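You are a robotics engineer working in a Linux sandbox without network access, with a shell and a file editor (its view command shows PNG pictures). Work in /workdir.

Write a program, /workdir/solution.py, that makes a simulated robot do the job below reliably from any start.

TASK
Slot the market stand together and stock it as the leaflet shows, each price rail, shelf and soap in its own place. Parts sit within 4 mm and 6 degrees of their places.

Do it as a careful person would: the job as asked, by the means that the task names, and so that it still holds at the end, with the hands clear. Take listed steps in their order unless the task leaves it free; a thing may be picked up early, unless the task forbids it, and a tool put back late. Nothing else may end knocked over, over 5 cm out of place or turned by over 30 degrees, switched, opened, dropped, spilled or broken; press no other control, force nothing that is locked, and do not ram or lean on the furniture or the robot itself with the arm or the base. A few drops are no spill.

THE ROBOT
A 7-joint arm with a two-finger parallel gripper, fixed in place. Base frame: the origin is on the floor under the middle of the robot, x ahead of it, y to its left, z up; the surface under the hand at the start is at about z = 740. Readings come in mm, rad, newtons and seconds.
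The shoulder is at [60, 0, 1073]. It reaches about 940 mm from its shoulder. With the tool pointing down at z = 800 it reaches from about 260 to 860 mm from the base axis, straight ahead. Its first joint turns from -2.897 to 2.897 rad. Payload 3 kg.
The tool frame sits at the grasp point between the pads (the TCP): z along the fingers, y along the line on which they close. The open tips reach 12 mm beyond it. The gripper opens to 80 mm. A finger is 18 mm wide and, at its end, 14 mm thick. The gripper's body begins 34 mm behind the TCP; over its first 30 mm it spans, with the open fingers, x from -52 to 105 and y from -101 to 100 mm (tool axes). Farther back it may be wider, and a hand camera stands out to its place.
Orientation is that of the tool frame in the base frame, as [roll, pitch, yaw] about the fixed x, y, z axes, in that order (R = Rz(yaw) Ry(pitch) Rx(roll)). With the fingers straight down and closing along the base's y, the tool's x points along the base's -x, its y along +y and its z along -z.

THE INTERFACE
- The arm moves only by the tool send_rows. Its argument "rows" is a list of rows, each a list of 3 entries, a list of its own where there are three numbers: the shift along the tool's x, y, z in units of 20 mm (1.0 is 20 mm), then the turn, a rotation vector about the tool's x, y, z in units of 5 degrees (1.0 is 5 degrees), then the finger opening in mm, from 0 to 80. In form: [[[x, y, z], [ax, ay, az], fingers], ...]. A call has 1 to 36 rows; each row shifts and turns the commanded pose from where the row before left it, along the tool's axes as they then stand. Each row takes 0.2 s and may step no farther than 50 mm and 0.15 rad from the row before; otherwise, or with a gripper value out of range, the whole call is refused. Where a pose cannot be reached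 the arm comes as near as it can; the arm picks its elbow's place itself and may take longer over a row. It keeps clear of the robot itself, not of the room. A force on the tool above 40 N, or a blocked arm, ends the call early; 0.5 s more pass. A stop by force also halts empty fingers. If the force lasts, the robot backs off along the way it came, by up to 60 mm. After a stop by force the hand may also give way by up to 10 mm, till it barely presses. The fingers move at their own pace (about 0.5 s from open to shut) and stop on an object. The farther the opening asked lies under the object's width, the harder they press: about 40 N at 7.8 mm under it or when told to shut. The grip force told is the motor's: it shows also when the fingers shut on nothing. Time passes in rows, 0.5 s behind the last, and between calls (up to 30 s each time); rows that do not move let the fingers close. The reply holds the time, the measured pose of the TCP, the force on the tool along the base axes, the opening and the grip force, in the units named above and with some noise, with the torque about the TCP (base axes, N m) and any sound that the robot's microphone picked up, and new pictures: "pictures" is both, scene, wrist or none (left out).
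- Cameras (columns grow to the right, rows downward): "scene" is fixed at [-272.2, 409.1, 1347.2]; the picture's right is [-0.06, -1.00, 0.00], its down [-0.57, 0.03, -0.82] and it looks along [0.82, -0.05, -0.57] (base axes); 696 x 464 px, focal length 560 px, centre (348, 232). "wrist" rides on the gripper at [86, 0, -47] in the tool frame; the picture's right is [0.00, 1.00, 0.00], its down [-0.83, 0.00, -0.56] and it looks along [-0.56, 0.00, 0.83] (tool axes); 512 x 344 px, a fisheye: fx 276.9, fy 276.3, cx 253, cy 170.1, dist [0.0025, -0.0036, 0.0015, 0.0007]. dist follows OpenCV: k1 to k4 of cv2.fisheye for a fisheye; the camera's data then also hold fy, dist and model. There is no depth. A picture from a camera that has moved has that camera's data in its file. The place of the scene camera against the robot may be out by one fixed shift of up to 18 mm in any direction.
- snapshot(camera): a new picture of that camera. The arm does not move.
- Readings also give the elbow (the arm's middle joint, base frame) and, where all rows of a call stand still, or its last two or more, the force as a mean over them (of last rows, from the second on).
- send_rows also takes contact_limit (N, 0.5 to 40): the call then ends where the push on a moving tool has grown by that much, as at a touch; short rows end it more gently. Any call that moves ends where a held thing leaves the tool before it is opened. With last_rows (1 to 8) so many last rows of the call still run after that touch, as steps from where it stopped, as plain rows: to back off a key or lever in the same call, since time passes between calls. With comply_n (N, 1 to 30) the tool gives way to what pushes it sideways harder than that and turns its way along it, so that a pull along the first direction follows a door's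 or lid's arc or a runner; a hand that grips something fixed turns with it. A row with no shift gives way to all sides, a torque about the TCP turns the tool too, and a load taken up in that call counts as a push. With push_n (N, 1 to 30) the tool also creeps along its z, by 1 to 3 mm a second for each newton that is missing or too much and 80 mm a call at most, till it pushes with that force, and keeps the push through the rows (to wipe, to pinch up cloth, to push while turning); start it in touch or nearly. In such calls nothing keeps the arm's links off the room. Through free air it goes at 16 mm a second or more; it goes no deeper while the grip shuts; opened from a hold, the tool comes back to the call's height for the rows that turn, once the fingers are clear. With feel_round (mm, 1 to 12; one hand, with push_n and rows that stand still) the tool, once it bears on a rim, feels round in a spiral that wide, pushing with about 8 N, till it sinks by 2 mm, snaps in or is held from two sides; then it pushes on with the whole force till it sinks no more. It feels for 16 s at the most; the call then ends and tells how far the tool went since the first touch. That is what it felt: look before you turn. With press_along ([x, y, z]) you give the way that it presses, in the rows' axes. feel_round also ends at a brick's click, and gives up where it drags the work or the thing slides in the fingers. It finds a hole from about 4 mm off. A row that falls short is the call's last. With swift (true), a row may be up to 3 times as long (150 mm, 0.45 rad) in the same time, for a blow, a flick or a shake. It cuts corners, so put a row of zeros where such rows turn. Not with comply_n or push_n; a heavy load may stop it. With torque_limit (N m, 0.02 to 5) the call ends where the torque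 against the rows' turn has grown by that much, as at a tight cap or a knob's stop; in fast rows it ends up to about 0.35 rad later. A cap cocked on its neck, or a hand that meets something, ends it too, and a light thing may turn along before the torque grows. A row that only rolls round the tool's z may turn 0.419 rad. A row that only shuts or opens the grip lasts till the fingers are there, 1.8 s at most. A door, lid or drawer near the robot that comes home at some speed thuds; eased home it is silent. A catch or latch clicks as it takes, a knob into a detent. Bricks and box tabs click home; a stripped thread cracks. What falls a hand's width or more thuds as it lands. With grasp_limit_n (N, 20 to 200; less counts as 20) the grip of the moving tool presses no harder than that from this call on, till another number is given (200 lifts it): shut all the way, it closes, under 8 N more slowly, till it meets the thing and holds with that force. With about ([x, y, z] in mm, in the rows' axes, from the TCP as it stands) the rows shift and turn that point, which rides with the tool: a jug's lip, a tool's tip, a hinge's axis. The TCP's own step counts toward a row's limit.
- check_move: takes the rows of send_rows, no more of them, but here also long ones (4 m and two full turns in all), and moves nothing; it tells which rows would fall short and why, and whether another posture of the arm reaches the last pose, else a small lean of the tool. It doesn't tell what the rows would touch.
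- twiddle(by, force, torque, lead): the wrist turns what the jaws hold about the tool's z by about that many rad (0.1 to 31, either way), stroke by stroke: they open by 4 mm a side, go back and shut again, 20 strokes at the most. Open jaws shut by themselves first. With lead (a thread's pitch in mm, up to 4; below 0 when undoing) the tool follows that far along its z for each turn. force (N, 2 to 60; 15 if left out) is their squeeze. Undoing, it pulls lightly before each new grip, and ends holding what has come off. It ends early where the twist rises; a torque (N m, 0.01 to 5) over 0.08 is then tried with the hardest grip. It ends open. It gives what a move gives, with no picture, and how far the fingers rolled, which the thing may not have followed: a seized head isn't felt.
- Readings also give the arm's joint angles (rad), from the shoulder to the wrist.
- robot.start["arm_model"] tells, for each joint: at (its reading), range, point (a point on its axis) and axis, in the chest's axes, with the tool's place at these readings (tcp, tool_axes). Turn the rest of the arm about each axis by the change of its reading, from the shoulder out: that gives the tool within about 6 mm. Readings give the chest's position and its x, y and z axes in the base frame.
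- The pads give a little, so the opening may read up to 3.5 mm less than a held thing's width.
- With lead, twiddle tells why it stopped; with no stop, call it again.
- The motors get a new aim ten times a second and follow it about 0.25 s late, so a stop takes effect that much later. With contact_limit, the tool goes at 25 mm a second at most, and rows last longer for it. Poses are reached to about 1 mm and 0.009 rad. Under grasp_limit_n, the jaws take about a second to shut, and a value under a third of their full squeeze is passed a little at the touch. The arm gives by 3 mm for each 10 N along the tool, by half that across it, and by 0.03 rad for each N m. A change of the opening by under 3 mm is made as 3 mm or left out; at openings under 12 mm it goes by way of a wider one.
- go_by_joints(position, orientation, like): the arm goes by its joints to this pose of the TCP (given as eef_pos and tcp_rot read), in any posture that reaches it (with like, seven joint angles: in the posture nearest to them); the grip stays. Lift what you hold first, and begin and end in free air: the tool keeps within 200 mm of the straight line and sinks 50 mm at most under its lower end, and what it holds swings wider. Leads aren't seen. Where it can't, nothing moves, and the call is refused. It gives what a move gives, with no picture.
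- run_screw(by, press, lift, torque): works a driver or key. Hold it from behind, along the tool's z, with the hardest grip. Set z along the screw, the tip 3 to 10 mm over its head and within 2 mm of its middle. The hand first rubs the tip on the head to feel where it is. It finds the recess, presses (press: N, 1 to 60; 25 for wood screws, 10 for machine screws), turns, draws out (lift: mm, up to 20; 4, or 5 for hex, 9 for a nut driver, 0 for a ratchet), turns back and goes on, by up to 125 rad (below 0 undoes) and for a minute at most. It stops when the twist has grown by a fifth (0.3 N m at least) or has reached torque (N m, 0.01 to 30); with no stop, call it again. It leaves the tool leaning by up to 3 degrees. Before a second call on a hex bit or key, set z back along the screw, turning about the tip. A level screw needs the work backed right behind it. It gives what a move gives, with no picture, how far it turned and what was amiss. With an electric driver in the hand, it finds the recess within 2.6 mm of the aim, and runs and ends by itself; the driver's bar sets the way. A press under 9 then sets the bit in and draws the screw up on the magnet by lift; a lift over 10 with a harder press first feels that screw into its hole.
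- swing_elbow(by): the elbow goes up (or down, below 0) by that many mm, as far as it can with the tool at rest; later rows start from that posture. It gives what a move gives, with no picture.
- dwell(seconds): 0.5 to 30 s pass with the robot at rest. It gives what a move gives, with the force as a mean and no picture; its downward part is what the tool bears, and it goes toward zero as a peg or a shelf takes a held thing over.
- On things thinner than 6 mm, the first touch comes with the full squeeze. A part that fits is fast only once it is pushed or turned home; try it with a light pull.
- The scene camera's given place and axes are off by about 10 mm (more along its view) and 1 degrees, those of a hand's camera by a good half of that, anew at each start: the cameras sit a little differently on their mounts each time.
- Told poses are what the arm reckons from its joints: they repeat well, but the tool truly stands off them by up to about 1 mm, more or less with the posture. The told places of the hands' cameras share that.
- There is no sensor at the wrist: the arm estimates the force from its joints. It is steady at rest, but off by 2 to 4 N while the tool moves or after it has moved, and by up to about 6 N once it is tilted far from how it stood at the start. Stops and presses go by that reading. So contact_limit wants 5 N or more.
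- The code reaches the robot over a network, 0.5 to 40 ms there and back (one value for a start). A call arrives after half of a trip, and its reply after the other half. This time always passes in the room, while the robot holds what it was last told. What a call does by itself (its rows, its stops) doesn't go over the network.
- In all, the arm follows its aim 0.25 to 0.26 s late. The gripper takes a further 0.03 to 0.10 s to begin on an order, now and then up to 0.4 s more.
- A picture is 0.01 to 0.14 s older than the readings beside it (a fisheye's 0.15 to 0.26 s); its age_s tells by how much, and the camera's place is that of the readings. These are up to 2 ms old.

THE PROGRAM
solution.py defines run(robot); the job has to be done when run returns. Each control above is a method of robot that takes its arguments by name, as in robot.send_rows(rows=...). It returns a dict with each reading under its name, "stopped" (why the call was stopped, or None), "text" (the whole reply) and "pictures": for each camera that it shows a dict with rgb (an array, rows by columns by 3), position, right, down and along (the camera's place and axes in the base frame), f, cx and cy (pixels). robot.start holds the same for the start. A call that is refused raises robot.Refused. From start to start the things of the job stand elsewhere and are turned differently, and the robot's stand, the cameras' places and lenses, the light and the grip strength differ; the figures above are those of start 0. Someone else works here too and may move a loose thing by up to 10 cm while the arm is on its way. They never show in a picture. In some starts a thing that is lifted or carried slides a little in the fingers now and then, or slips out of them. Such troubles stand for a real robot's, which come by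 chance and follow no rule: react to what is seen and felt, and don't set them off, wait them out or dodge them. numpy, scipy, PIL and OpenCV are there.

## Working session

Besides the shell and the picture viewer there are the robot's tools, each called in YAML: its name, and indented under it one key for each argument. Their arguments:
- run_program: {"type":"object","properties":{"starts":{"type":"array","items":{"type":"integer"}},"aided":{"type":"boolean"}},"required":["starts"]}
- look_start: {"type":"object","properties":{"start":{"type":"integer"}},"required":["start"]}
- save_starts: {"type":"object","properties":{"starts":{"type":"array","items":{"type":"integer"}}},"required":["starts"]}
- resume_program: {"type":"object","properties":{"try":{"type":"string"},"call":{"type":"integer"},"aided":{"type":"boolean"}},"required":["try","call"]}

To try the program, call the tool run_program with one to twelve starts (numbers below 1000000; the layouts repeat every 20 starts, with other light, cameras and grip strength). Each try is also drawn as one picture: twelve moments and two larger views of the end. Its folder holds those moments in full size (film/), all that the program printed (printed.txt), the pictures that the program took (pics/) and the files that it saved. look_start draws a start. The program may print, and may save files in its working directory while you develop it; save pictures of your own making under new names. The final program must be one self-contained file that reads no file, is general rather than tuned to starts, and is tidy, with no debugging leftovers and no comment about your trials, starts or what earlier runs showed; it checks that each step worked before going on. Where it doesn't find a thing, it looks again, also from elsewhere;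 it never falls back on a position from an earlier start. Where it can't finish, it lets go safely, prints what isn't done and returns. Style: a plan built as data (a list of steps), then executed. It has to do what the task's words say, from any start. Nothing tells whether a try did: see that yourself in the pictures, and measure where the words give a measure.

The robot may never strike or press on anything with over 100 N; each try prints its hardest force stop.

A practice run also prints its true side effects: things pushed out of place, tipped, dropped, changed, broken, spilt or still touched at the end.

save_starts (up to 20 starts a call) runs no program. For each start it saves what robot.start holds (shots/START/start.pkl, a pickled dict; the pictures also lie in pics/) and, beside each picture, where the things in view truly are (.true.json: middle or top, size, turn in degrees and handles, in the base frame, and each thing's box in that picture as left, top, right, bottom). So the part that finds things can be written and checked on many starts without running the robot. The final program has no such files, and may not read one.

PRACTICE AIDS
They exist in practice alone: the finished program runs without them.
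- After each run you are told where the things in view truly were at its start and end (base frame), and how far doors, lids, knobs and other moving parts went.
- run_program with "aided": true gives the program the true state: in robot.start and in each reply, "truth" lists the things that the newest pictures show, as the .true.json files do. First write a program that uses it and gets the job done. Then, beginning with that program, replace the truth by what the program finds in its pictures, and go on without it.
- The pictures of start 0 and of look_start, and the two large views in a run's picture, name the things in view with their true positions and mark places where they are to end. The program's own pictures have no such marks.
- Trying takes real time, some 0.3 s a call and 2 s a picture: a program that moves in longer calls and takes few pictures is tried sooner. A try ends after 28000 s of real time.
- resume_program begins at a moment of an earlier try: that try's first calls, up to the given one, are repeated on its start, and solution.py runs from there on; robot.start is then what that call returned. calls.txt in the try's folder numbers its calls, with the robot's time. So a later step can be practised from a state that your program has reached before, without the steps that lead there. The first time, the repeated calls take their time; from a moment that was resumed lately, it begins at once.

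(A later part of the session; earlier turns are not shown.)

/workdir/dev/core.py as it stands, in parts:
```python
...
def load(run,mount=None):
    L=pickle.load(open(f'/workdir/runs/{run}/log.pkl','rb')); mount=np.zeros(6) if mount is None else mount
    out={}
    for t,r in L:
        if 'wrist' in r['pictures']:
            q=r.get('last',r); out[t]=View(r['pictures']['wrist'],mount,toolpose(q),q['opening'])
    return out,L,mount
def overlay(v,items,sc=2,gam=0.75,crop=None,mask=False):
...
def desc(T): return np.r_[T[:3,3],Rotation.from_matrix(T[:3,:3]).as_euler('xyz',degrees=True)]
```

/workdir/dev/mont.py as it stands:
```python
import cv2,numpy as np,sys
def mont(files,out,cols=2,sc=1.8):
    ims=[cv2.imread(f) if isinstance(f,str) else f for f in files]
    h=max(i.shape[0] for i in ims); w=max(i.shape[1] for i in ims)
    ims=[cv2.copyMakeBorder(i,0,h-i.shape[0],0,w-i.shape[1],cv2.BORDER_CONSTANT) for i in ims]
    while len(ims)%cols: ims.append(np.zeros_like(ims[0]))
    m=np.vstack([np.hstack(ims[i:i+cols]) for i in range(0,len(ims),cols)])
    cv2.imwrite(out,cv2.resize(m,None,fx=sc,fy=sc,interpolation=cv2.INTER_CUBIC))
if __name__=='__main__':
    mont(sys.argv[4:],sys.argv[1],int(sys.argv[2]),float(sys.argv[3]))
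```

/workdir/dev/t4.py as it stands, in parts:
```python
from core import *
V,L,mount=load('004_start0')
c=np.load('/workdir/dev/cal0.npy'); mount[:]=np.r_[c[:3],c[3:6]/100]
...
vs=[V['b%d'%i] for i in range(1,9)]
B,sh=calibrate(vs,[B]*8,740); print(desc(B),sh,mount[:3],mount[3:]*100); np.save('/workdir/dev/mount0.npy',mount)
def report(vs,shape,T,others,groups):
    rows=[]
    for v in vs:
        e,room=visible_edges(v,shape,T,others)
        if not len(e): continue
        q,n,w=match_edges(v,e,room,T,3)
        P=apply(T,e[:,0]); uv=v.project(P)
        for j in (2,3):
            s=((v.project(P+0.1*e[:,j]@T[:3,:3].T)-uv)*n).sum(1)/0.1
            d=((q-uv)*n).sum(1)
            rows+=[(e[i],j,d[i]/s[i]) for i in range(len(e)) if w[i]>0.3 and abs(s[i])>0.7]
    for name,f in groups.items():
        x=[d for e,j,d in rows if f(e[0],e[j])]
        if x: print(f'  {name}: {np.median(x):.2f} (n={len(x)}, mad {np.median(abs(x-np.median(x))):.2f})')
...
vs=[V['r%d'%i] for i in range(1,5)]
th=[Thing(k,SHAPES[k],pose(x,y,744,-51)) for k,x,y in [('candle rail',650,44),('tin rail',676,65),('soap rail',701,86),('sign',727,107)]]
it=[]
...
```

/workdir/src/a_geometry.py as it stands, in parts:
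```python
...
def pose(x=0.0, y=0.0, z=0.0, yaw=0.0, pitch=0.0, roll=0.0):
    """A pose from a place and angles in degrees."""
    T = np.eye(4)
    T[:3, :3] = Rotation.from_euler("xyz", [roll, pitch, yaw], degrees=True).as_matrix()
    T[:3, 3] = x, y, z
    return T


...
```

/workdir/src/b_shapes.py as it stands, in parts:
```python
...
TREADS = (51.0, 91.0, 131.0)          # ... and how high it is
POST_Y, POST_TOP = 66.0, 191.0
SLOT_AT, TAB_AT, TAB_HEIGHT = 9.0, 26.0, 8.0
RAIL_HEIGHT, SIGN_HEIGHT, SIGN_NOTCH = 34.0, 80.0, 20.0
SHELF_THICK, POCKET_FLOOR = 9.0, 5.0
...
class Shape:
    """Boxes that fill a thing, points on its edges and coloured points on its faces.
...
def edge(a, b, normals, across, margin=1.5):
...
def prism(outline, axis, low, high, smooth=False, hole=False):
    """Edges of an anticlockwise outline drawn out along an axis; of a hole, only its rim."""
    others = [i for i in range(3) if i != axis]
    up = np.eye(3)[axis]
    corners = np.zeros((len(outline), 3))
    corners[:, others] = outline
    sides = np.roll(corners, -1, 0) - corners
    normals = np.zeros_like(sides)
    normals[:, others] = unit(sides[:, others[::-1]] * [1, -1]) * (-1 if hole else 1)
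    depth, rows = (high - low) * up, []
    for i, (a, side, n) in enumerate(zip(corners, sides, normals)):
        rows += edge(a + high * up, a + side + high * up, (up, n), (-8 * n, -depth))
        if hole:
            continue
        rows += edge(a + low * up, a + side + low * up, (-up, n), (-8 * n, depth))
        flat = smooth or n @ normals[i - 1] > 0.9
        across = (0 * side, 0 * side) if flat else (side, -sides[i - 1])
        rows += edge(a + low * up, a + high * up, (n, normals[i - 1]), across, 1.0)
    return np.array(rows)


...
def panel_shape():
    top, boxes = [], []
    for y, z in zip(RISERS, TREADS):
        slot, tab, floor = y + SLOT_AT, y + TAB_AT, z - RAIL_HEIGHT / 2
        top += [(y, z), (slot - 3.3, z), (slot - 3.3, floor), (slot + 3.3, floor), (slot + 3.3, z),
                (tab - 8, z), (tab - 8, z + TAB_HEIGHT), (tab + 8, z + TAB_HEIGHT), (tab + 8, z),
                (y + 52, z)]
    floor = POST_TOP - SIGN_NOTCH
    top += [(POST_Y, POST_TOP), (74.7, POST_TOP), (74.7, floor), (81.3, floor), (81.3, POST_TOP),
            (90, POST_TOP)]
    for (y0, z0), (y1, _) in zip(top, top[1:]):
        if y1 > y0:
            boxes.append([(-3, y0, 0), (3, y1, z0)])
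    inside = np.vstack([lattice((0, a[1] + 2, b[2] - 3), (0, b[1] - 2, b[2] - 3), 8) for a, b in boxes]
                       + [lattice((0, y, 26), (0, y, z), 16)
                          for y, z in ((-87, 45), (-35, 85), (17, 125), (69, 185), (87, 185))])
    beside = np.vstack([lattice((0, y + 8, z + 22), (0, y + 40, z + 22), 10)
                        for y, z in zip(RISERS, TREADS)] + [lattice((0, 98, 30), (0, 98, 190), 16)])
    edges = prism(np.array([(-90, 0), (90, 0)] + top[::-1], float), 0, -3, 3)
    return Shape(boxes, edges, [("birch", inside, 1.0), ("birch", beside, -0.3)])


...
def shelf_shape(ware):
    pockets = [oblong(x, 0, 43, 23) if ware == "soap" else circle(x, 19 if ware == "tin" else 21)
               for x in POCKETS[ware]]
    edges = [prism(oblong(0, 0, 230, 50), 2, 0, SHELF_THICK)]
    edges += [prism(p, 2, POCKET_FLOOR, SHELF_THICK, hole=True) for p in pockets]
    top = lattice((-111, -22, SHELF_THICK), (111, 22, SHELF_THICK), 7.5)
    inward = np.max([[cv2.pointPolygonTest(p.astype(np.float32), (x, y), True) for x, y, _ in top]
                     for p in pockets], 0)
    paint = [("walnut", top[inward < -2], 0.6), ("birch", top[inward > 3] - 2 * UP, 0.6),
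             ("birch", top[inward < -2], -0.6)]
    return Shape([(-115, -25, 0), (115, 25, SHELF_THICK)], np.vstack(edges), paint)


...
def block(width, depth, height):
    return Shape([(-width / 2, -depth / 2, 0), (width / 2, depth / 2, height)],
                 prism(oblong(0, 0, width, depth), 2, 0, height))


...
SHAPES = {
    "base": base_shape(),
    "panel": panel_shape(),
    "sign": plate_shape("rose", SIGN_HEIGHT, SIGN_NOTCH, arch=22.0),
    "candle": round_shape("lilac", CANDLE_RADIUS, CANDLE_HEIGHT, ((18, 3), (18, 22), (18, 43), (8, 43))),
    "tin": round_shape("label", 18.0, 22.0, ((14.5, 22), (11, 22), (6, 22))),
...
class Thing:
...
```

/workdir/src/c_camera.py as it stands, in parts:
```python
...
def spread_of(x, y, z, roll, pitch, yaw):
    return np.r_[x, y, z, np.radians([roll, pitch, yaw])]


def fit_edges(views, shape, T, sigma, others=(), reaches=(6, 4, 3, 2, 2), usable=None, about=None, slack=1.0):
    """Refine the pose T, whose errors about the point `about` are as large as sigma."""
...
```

View /workdir/v/a.png

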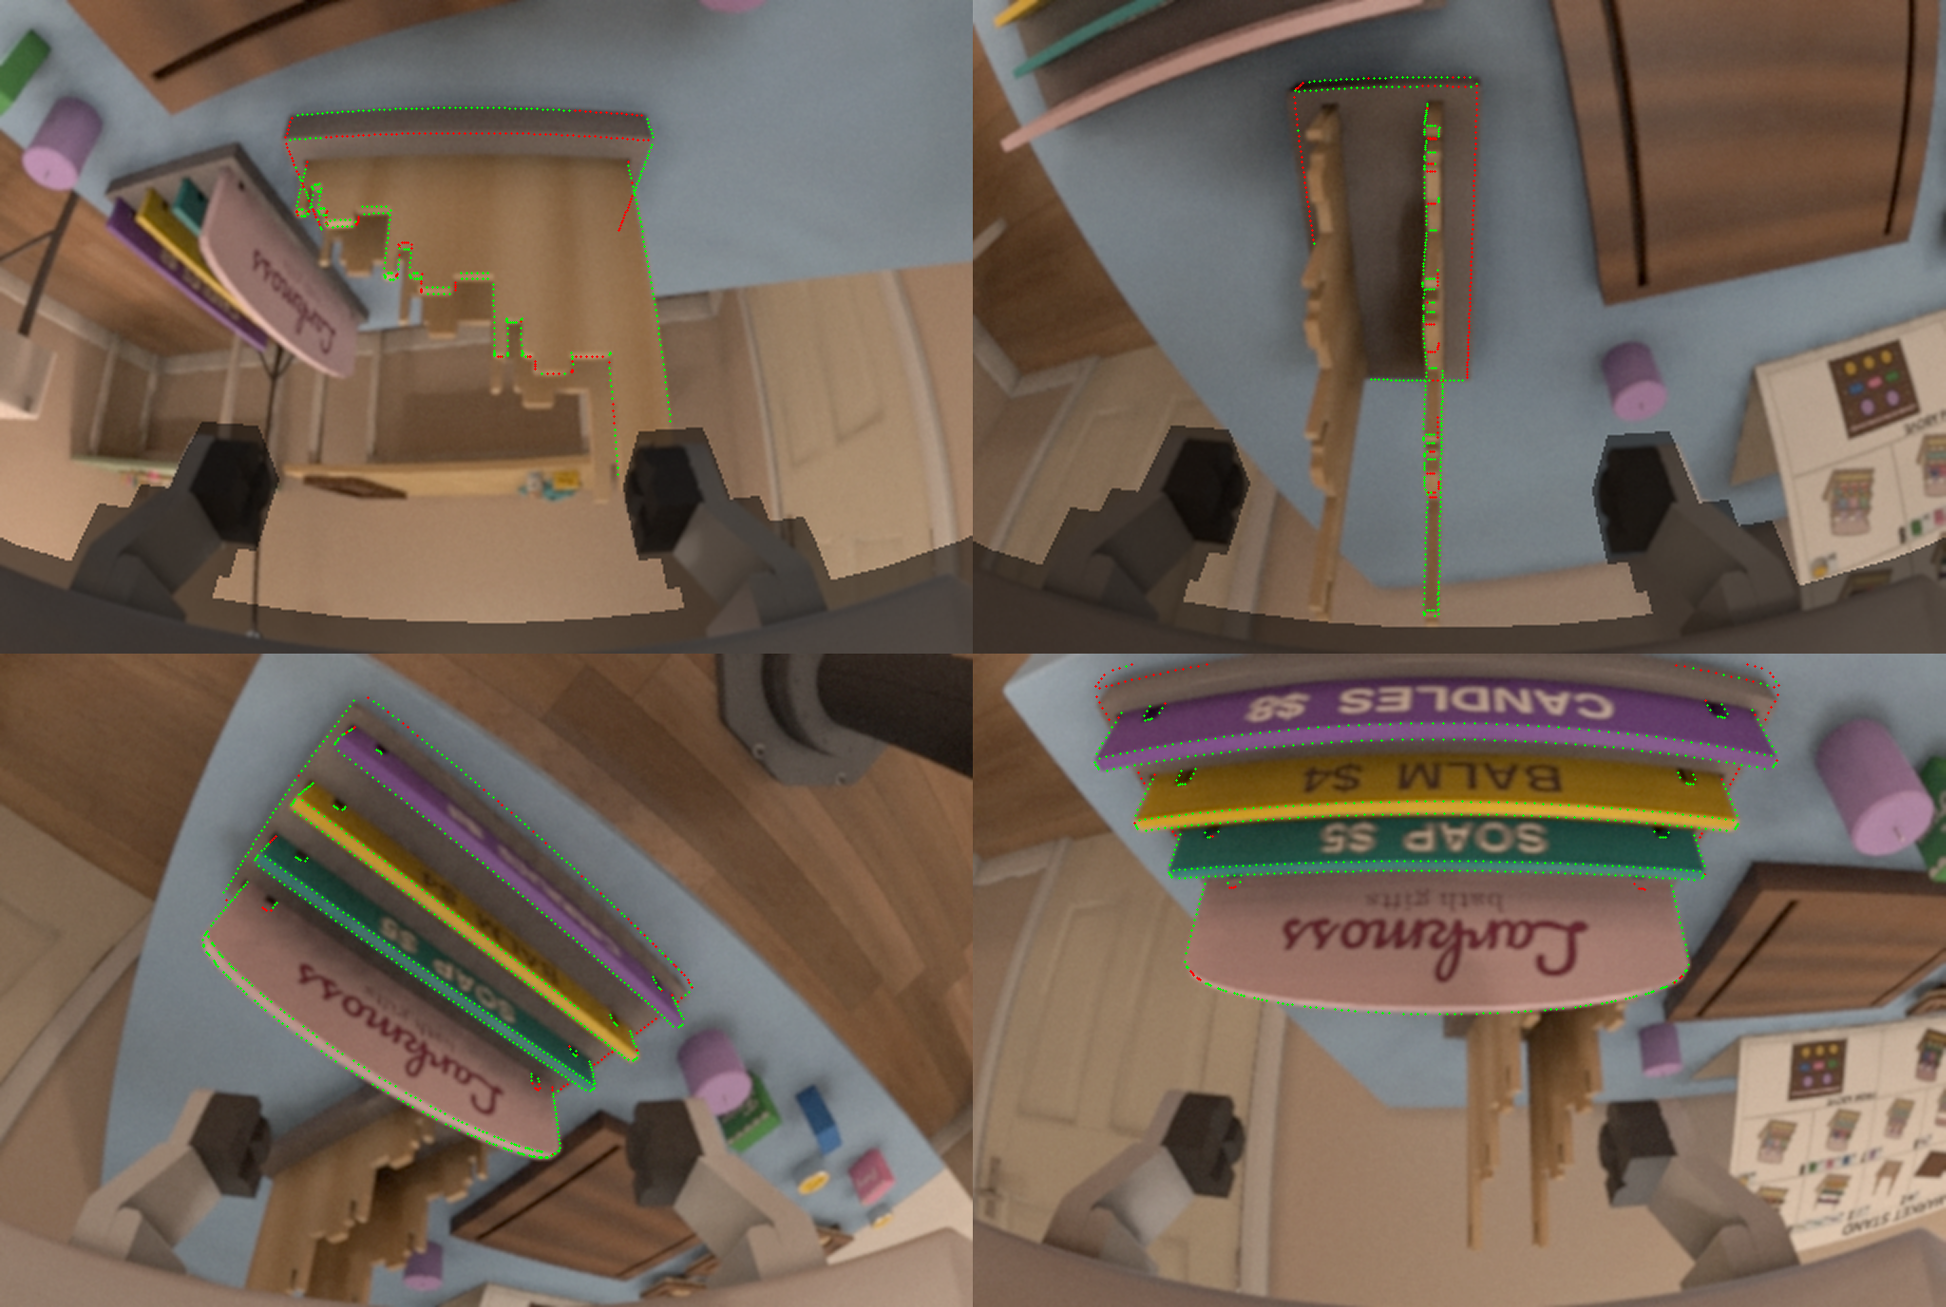

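```bash
cd /workdir && python3 - <<'EOF'
s=open('src/b_shapes.py').read()
s=s.replace("SLOT_AT, TAB_AT, TAB_HEIGHT = 9.0, 26.0, 8.0","SLOT_AT, TAB_AT, TAB_HEIGHT = 9.0, 25.0, 8.0")
s=s.replace('''    """Edges of an anticlockwise outline drawn out along an axis; of a hole, only its rim."""''','''    """Edges of an anticlockwise outline drawn out along an axis; of a hole, those round its floor."""''')
s=s.replace('''        rows += edge(a + high * up, a + side + high * up, (up, n), (-8 * n, -depth))
        if hole:
            continue
''','''        if hole:
            rows += edge(a + high * up, a + side + high * up, (up, n), (0 * n, 0 * n))
            rows += edge(a + low * up, a + side + low * up, (n, n), (8 * n, 8 * n))
            continue
        rows += edge(a + high * up, a + side + high * up, (up, n), (-8 * n, -depth))
''')
s=s.replace('''    return Shape([(-115, -25, 0), (115, 25, SHELF_THICK)], np.vstack(edges), paint)''','''    half = pockets[0][:, 1].max()
    xs = [-115, *(f(p[:, 0]) for p in pockets for f in (min, max)), 115]
    boxes = [[(-115, -25, 0), (115, 25, POCKET_FLOOR)]]
    boxes += [[(-115, y0, 0), (115, y1, SHELF_THICK)] for y0, y1 in ((-25, -half), (half, 25))]
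    boxes += [[(x0, -25, 0), (x1, 25, SHELF_THICK)] for x0, x1 in zip(xs[::2], xs[1::2])]
    return Shape(boxes, np.vstack(edges), paint)''')
s=s.replace("34.0, 80.0, 20.0","34.0, 80.0, 16.0").replace("floor = POST_TOP - SIGN_NOTCH","floor = POST_SLOT_FLOOR").replace("POST_Y, POST_TOP = 66.0, 191.0","POST_Y, POST_TOP, POST_SLOT_Y, POST_SLOT_FLOOR = 66.0, 191.0, 78.0, 171.0").replace("arch=22.0","arch=20.0")
open('src/b_shapes.py','w').write(s)
EOF
cat > dev/t5.py <<'EOF'
from core import *
exec(open('t4.py').read().split("def report")[1].split("rack=")[0].join(["def report",""]))
m=np.load('mount0.npy')
V,L,mount=load('004_start0',m.copy())
vs=[V['r%d'%i] for i in range(1,5)]
rr=Thing('r',block(240,120,12),pose(688.5,75.5,740,-51))
o=[Thing(k,SHAPES[k],pose(x,y,744,-51)) for k,x,y in [('candle rail',650,44),('tin rail',676,65),('soap rail',701,86)]]+[rr]
f=fit_edges(vs,SHAPES['sign'],pose(727,107,744.4,-51),spread_of(3,3,0.01,1,.1,2),o); print(desc(f.T),f.share)
report(vs,SHAPES['sign'],f.T,o,{**{f'arch{a}':(lambda p,n,a=a:n[2]>.1 and p[2]>50 and a<=abs(p[0])<a+16) for a in range(0,112,16)},'notch':lambda p,n:n[2]<-.9 and p[2]>5})
vs=[V['s%d'%i] for i in range(1,6)]
for k,x,y in [('candle',361,545),('tin',412,606),('soap',463,668)]:
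    f=fit_edges(vs,SHAPES[k+' shelf'],pose(x,y,754,-40),spread_of(3,3,1,.1,.1,2)); print(k,desc(f.T),f.share,f.count)
    G={}
    for nm,ax,sg in [('L',0,1),('R',0,-1),('F',1,1),('B',1,-1)]: G[nm]=lambda p,n,ax=ax,sg=sg:abs(p[0])<90 and abs(p[1])<22 and n[ax]*sg>.8
    report(vs,SHAPES[k+' shelf'],f.T,[],G)
W,L,_=load('005_start0',m.copy())
vs=[W['c1'],W['c2'],V['r1'],V['r3']]
best=[]
for x in range(545,580,6):
  for y in range(195,230,6):
    f=fit_edges(vs,SHAPES['candle'],pose(x,y,740),spread_of(8,8,3,.01,.01,.01),reaches=(12,8,4,3,2)); best.append((f.share,f))
f=max(best,key=lambda b:b[0])[1]; print('candle',desc(f.T),f.share)
report(vs,SHAPES['candle'],f.T,[],{'top':lambda p,n:n[2]>.9,'bot':lambda p,n:n[2]<-.9,'side':lambda p,n:abs(n[2])<.1 and 1<p[2]<43})
ims=[overlay(W['c1'],[(SHAPES['candle'],f.T,[])],3,crop=(120,30,400,220))]
vs=[V['s2'],V['b2'],V['gL']]
f=fit_edges([V['s2']],SHAPES['tin'],pose(222,569,740),spread_of(3,3,.3,.01,.01,.01)); 
f=fit_edges([V['gL'],V['b2'],V['b6']],SHAPES['tin'],pose(402,388,740),spread_of(3,3,.3,.01,.01,.01)); print('tin',desc(f.T),f.share)
ims.append(overlay(W['f40'],[(SHAPES['tin'],f.T,[])],6,crop=(280,110,420,205)))
mont(ims,'/workdir/v/a.png',2,1)
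EOF
cd dev && python3 t5.py | paste -sd' ' | fold -w 2000
```

```text
[725.87 106.28 744.4   -0.39   0.01 -50.93] 0.9543446244477173   arch0: 0.38 (n=40, mad 0.14)   arch16: 0.20 (n=50, mad 0.18)   arch32: 0.27 (n=40, mad 0.23)   arch48: 0.30 (n=60, mad 0.33)   arch64: 0.27 (n=46, mad 0.31)   arch80: 0.17 (n=56, mad 0.37)   arch96: 0.32 (n=121, mad 0.42)   notch: 0.30 (n=8, mad 0.19) candle [360.53 544.55 754.11  -0.03   0.04 -39.95] 0.9125766871165644 1190   L: 0.37 (n=204, mad 0.12)   R: 0.36 (n=156, mad 0.16)   F: 0.50 (n=171, mad 0.17)   B: 0.62 (n=212, mad 0.17) tin [412.07 606.09 753.95   0.05   0.04 -40.  ] 0.9253567508232712 1686   L: 0.44 (n=245, mad 0.19)   R: 0.39 (n=203, mad 0.22)   F: 0.23 (n=174, mad 0.29)   B: 0.78 (n=281, mad 0.16) soap [463.25 667.38 754.31  -0.18  -0.03 -40.11] 0.9016544117647058 981   L: 1.04 (n=87, mad 0.20)   R: 0.82 (n=77, mad 0.28)   F: 0.13 (n=113, mad 0.27)   B: 0.92 (n=200, mad 0.28) candle [545.26 191.48 739.29   0.     0.     0.  ] 0.782016348773842   top: 0.02 (n=72, mad 0.19)   bot: 2.67 (n=5, mad 0.92)   side: -0.04 (n=124, mad 0.21) tin [400.99 387.32 739.88  -0.     0.     0.  ] 0.7425742574257426
```

View /workdir/v/a.png

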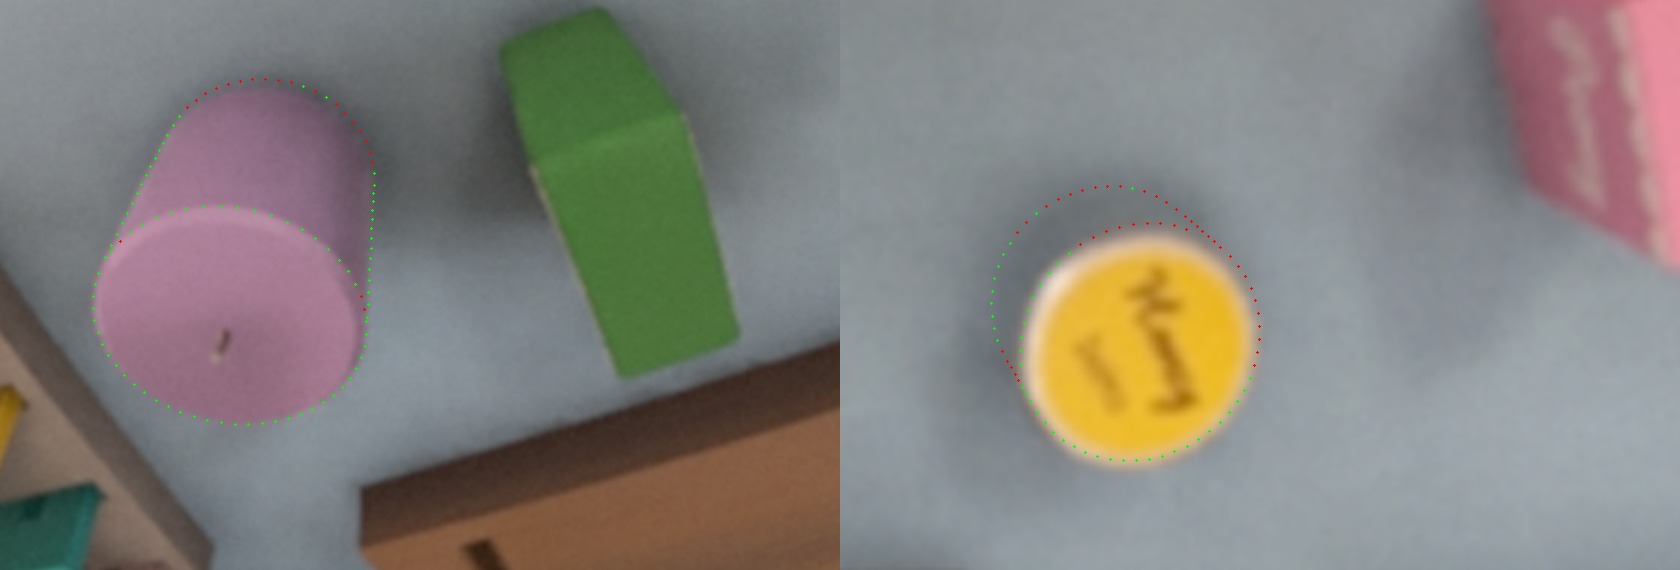

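```bash
cd /workdir && ls . src dev runs && cat src/a_geometry.py src/b_shapes.py
```

```text
.:
dev
pics
runs
shots
solution.py
src
start0
v

dev:
_sol.py
cal0.npy
core.py
e1.py
e2.py
e3.py
e4.py
explib.py
mont.py
mount0.npy
t1.py
t2.py
t3.py
t4.py
t5.py
vis.py

runs:
002_start11
003_start0
004_start0
005_start0
006_start1
006_start10
006_start11
006_start13
006_start16
006_start17
006_start18
006_start3
006_start4
006_start9

src:
a_geometry.py
b_shapes.py
c_camera.py
"""Slot the market stand together and stock it as its leaflet shows.

The hand camera is calibrated on the stand's base, every part is found by its colour and
measured by fitting its edges, and a plan of steps (part, seat) is carried out.  Each part
is measured again in the hand just above its seat, felt home, and checked by eye.
Lengths are in mm; a pose is a 4 x 4 matrix; a part's origin is the middle of its underside.
"""
import itertools
from dataclasses import dataclass, field

import cv2
import numpy as np
from scipy.ndimage import map_coordinates
from scipy.spatial.transform import Rotation

# ---------------------------------------------------------------- poses

UP = np.array([0.0, 0.0, 1.0])


def pose(x=0.0, y=0.0, z=0.0, yaw=0.0, pitch=0.0, roll=0.0):
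    """A pose from a place and angles in degrees."""
    T = np.eye(4)
    T[:3, :3] = Rotation.from_euler("xyz", [roll, pitch, yaw], degrees=True).as_matrix()
    T[:3, 3] = x, y, z
    return T


def twist(v):
    """A pose from a shift and a rotation vector."""
    T = np.eye(4)
    T[:3, :3] = cv2.Rodrigues(np.asarray(v[3:], float))[0]
    T[:3, 3] = v[:3]
    return T


def untwist(T):
    return np.r_[T[:3, 3], Rotation.from_matrix(T[:3, :3]).as_rotvec()]


def inv(T):
    out = np.eye(4)
    out[:3, :3] = T[:3, :3].T
    out[:3, 3] = -T[:3, :3].T @ T[:3, 3]
    return out


def apply(T, points):
    return np.asarray(points, float) @ T[:3, :3].T + T[:3, 3]


def shifted(T, by):
    """T moved along the base axes."""
    out = T.copy()
    out[:3, 3] += by
    return out


def raised(T, dz):
    return shifted(T, dz * UP)


def between(A, B, s):
    """The pose a share s of the way from A to B."""
    return A @ twist(s * untwist(inv(A) @ B))


def yaw_of(T):
    return float(np.degrees(np.arctan2(T[1, 0], T[0, 0])))


def tilt_of(T):
    return float(np.degrees(np.arccos(np.clip(T[2, 2], -1, 1))))


def wrap(angle, period=360.0):
    return (angle + period / 2) % period - period / 2


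def unit(v):
    return v / (np.linalg.norm(v, axis=-1, keepdims=True) + 1e-12)


def gap(A, B):
    """Distance between two poses' origins."""
    return float(np.linalg.norm(A[:3, 3] - B[:3, 3]))


# ---------------------------------------------------------------- the parts' shapes

GROOVE_X = 96.0                       # the side panels stand this far from the middle
GROOVE_FLOOR = 4.0
RISERS = (-90.0, -38.0, 14.0)         # where each step of a panel begins ...
TREADS = (51.0, 91.0, 131.0)          # ... and how high it is
POST_Y, POST_TOP, POST_SLOT_Y, POST_SLOT_FLOOR = 66.0, 191.0, 78.0, 171.0
SLOT_AT, TAB_AT, TAB_HEIGHT = 9.0, 25.0, 8.0
RAIL_HEIGHT, SIGN_HEIGHT, SIGN_NOTCH = 34.0, 80.0, 16.0
SHELF_THICK, POCKET_FLOOR = 9.0, 5.0
POCKETS = {"tin": (-60.0, 0.0, 60.0), "soap": (-60.0, 0.0, 60.0), "candle": (-42.0, 42.0)}
CANDLE_RADIUS, CANDLE_HEIGHT = 20.0, 44.0


@dataclass
class Shape:
    """Boxes that fill a thing, points on its edges and coloured points on its faces.

    An edge row holds the point, the edge's direction, the normals of the two faces that
    meet there and a vector across each of these faces.
    """
    boxes: np.ndarray
    edges: np.ndarray
    paint: list = field(default_factory=list)
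    round: bool = False

    def __post_init__(self):
        self.boxes = np.array(self.boxes, float).reshape(-1, 2, 3)
        self.low, self.high = self.boxes[:, 0].min(0), self.boxes[:, 1].max(0)
        self.middle = (self.low + self.high) / 2
        self.radius = float(np.linalg.norm(self.high - self.middle))
        self.skin = np.vstack([box_skin(*box) for box in self.boxes])


def lattice(low, high, step):
    axes = [np.linspace(a, b, int(np.ceil((b - a) / step)) + 1) for a, b in zip(low, high)]
    return np.stack(np.meshgrid(*axes, indexing="ij"), -1).reshape(-1, 3)


def box_skin(low, high, step=9.0):
    points = lattice(low, high, step)
    return points[((points == low) | (points == high)).any(1)]


def edge(a, b, normals, across, margin=1.5):
    length = np.linalg.norm(b - a)
    margin = min(margin, length / 2)
    count = 1 if length < 3 else max(4, int(length / 3))
    at = margin + (length - 2 * margin) * (np.arange(count) + 0.5) / count
    along = (b - a) / length
    return [[a + s * along, along, *normals, *across] for s in at]


def prism(outline, axis, low, high, smooth=False, hole=False):
    """Edges of an anticlockwise outline drawn out along an axis; of a hole, those round its floor."""
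    others = [i for i in range(3) if i != axis]
    up = np.eye(3)[axis]
    corners = np.zeros((len(outline), 3))
    corners[:, others] = outline
    sides = np.roll(corners, -1, 0) - corners
    normals = np.zeros_like(sides)
    normals[:, others] = unit(sides[:, others[::-1]] * [1, -1]) * (-1 if hole else 1)
    depth, rows = (high - low) * up, []
    for i, (a, side, n) in enumerate(zip(corners, sides, normals)):
        if hole:
            rows += edge(a + high * up, a + side + high * up, (up, n), (0 * n, 0 * n))
            rows += edge(a + low * up, a + side + low * up, (n, n), (8 * n, 8 * n))
            continue
        rows += edge(a + high * up, a + side + high * up, (up, n), (-8 * n, -depth))
        rows += edge(a + low * up, a + side + low * up, (-up, n), (-8 * n, depth))
        flat = smooth or n @ normals[i - 1] > 0.9
        across = (0 * side, 0 * side) if flat else (side, -sides[i - 1])
        rows += edge(a + low * up, a + high * up, (n, normals[i - 1]), across, 1.0)
    return np.array(rows)


def oblong(x, y, width, depth):
    return np.array([[-1, -1], [1, -1], [1, 1], [-1, 1]]) * [width / 2, depth / 2] + [x, y]


def circle(x, radius, count=56):
    angles = 2 * np.pi * np.arange(count) / count
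    return np.c_[x + radius * np.cos(angles), radius * np.sin(angles)]


def level(outline, z):
    return np.c_[outline, np.full(len(outline), z)]


def base_shape():
    top = lattice((-116, -94, 20), (116, 94, 20), 22)
    ends = np.vstack([lattice((x, -84, 20), (x, 84, 20), 14) for x in (-GROOVE_X, GROOVE_X)])
    around = box_skin(np.array([-130.0, -108, 0]), np.array([130.0, 108, 40]), 20)
    around = around[(around[:, 2] == 20)] * [1, 1, 0.5]
    paint = [("walnut", top[abs(abs(top[:, 0]) - GROOVE_X) > 8], 1.0), ("dark", ends, 0.3),
             ("table", around, 0.7)]
    return Shape([(-122, -100, 0), (122, 100, 20)], prism(oblong(0, 0, 244, 200), 2, 0, 20), paint)


def panel_shape():
    top, boxes = [], []
    for y, z in zip(RISERS, TREADS):
        slot, tab, floor = y + SLOT_AT, y + TAB_AT, z - RAIL_HEIGHT / 2
        top += [(y, z), (slot - 3.3, z), (slot - 3.3, floor), (slot + 3.3, floor), (slot + 3.3, z),
                (tab - 8, z), (tab - 8, z + TAB_HEIGHT), (tab + 8, z + TAB_HEIGHT), (tab + 8, z),
                (y + 52, z)]
    floor = POST_SLOT_FLOOR
    top += [(POST_Y, POST_TOP), (74.7, POST_TOP), (74.7, floor), (81.3, floor), (81.3, POST_TOP),
            (90, POST_TOP)]
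    for (y0, z0), (y1, _) in zip(top, top[1:]):
        if y1 > y0:
            boxes.append([(-3, y0, 0), (3, y1, z0)])
    inside = np.vstack([lattice((0, a[1] + 2, b[2] - 3), (0, b[1] - 2, b[2] - 3), 8) for a, b in boxes]
                       + [lattice((0, y, 26), (0, y, z), 16)
                          for y, z in ((-87, 45), (-35, 85), (17, 125), (69, 185), (87, 185))])
    beside = np.vstack([lattice((0, y + 8, z + 22), (0, y + 40, z + 22), 10)
                        for y, z in zip(RISERS, TREADS)] + [lattice((0, 98, 30), (0, 98, 190), 16)])
    edges = prism(np.array([(-90, 0), (90, 0)] + top[::-1], float), 0, -3, 3)
    return Shape(boxes, edges, [("birch", inside, 1.0), ("birch", beside, -0.3)])


def plate_shape(colour, height, notch, arch=0.0):
    """A price rail or the sign: a plate along x with two notches in its lower edge."""
    foot, boxes = [(-112, 0)], []
    for x in (-GROOVE_X, GROOVE_X):
        foot += [(x - 3.3, 0), (x - 3.3, notch), (x + 3.3, notch), (x + 3.3, 0)]
    xs = 112 * np.cos(np.linspace(0, np.pi, 25 if arch else 2))
    zs = height - arch * (1 - np.sqrt(1 - (xs / 112) ** 2))
    for i in range(0, len(xs) - 1, 3):
        j = min(i + 3, len(xs) - 1)
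        boxes.append([(xs[j], -3, 0), (xs[i], 3, min(zs[i], zs[j]))])
    edges = prism(np.array(foot + [(112, 0)] + list(zip(xs, zs))), 1, -3, 3)
    brow = height - arch - 2
    inside = lattice((-109, 0, brow), (109, 0, brow), 6)
    if arch:
        inside = np.vstack([inside, lattice((-50, 0, height - 5), (50, 0, height - 5), 10)])
    beyond = np.array([(s * x, 0, brow) for s in (-1, 1) for x in (116, 120, 124)])
    return Shape(boxes, edges, [(colour, inside, 1.0), (colour, beyond, -0.2)])


def shelf_shape(ware):
    pockets = [oblong(x, 0, 43, 23) if ware == "soap" else circle(x, 19 if ware == "tin" else 21)
               for x in POCKETS[ware]]
    edges = [prism(oblong(0, 0, 230, 50), 2, 0, SHELF_THICK)]
    edges += [prism(p, 2, POCKET_FLOOR, SHELF_THICK, hole=True) for p in pockets]
    top = lattice((-111, -22, SHELF_THICK), (111, 22, SHELF_THICK), 7.5)
    inward = np.max([[cv2.pointPolygonTest(p.astype(np.float32), (x, y), True) for x, y, _ in top]
                     for p in pockets], 0)
    paint = [("walnut", top[inward < -2], 0.6), ("birch", top[inward > 3] - 2 * UP, 0.6),
             ("birch", top[inward < -2], -0.6)]
    half = pockets[0][:, 1].max()
    xs = [-115, *(f(p[:, 0]) for p in pockets for f in (min, max)), 115]
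    boxes = [[(-115, -25, 0), (115, 25, POCKET_FLOOR)]]
    boxes += [[(-115, y0, 0), (115, y1, SHELF_THICK)] for y0, y1 in ((-25, -half), (half, 25))]
    boxes += [[(x0, -25, 0), (x1, 25, SHELF_THICK)] for x0, x1 in zip(xs[::2], xs[1::2])]
    return Shape(boxes, np.vstack(edges), paint)


def soap_shape(colour):
    inside = lattice((-18, -8, 4), (18, 8, 45), 9)
    above = level(oblong(0, 0, 48, 28), 50)
    return Shape([(-20, -10, 0), (20, 10, 46)], prism(oblong(0, 0, 40, 20), 2, 0, 46),
                 [(colour, inside, 1.0), (colour, above, -0.1)])


def round_shape(colour, radius, height, painted):
    edges = prism(circle(0, radius), 2, 0, height, smooth=True)
    inside = np.vstack([level(circle(0, r, 14), z) for r, z in painted])
    return Shape([(-radius, -radius, 0), (radius, radius, height)], edges, [(colour, inside, 1.0)], True)


def block(width, depth, height):
    return Shape([(-width / 2, -depth / 2, 0), (width / 2, depth / 2, height)],
                 prism(oblong(0, 0, width, depth), 2, 0, height))


SOAPS = ("green", "pink", "blue")
RAIL_COLOUR = {"tin": "yellow", "soap": "teal", "candle": "purple"}
SHAPES = {
    "base": base_shape(),
    "panel": panel_shape(),
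    "sign": plate_shape("rose", SIGN_HEIGHT, SIGN_NOTCH, arch=20.0),
    "candle": round_shape("lilac", CANDLE_RADIUS, CANDLE_HEIGHT, ((18, 3), (18, 22), (18, 43), (8, 43))),
    "tin": round_shape("label", 18.0, 22.0, ((14.5, 22), (11, 22), (6, 22))),
    **{f"{ware} rail": plate_shape(colour, RAIL_HEIGHT, RAIL_HEIGHT / 2) for ware, colour in RAIL_COLOUR.items()},
    **{f"{ware} shelf": shelf_shape(ware) for ware in POCKETS},
    **{f"{colour} soap": soap_shape(colour) for colour in SOAPS},
}


def hand_shape(opening):
    """The gripper in the tool frame: fingers, body and cameras."""
    boxes = [[(-22, -101, -60), (22, 101, -34)], [(-32, -103, -125), (32, 103, -60)],
             [(-55, -48, -125), (-22, 48, -52)], [(68, -17, -75), (106, 17, -33)]]
    for side in (-1, 1):
        for inner, outer, half, z0, z1 in ((0, 14, 9, -8, 12), (5, 20, 10, -15, -8), (8, 27, 11, -34, -15)):
            y0, y1 = sorted((side * (opening / 2 + inner), side * (opening / 2 + outer)))
            boxes.append([(-half, y0, z0), (half, y1, z1)])
    return Shape(boxes, np.zeros((0, 6, 3)))


@dataclass(eq=False)
class Thing:
    kind: str
    shape: Shape
    T: np.ndarray
    seat: np.ndarray = None       # its pose in the base's frame, once it has been put there
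```

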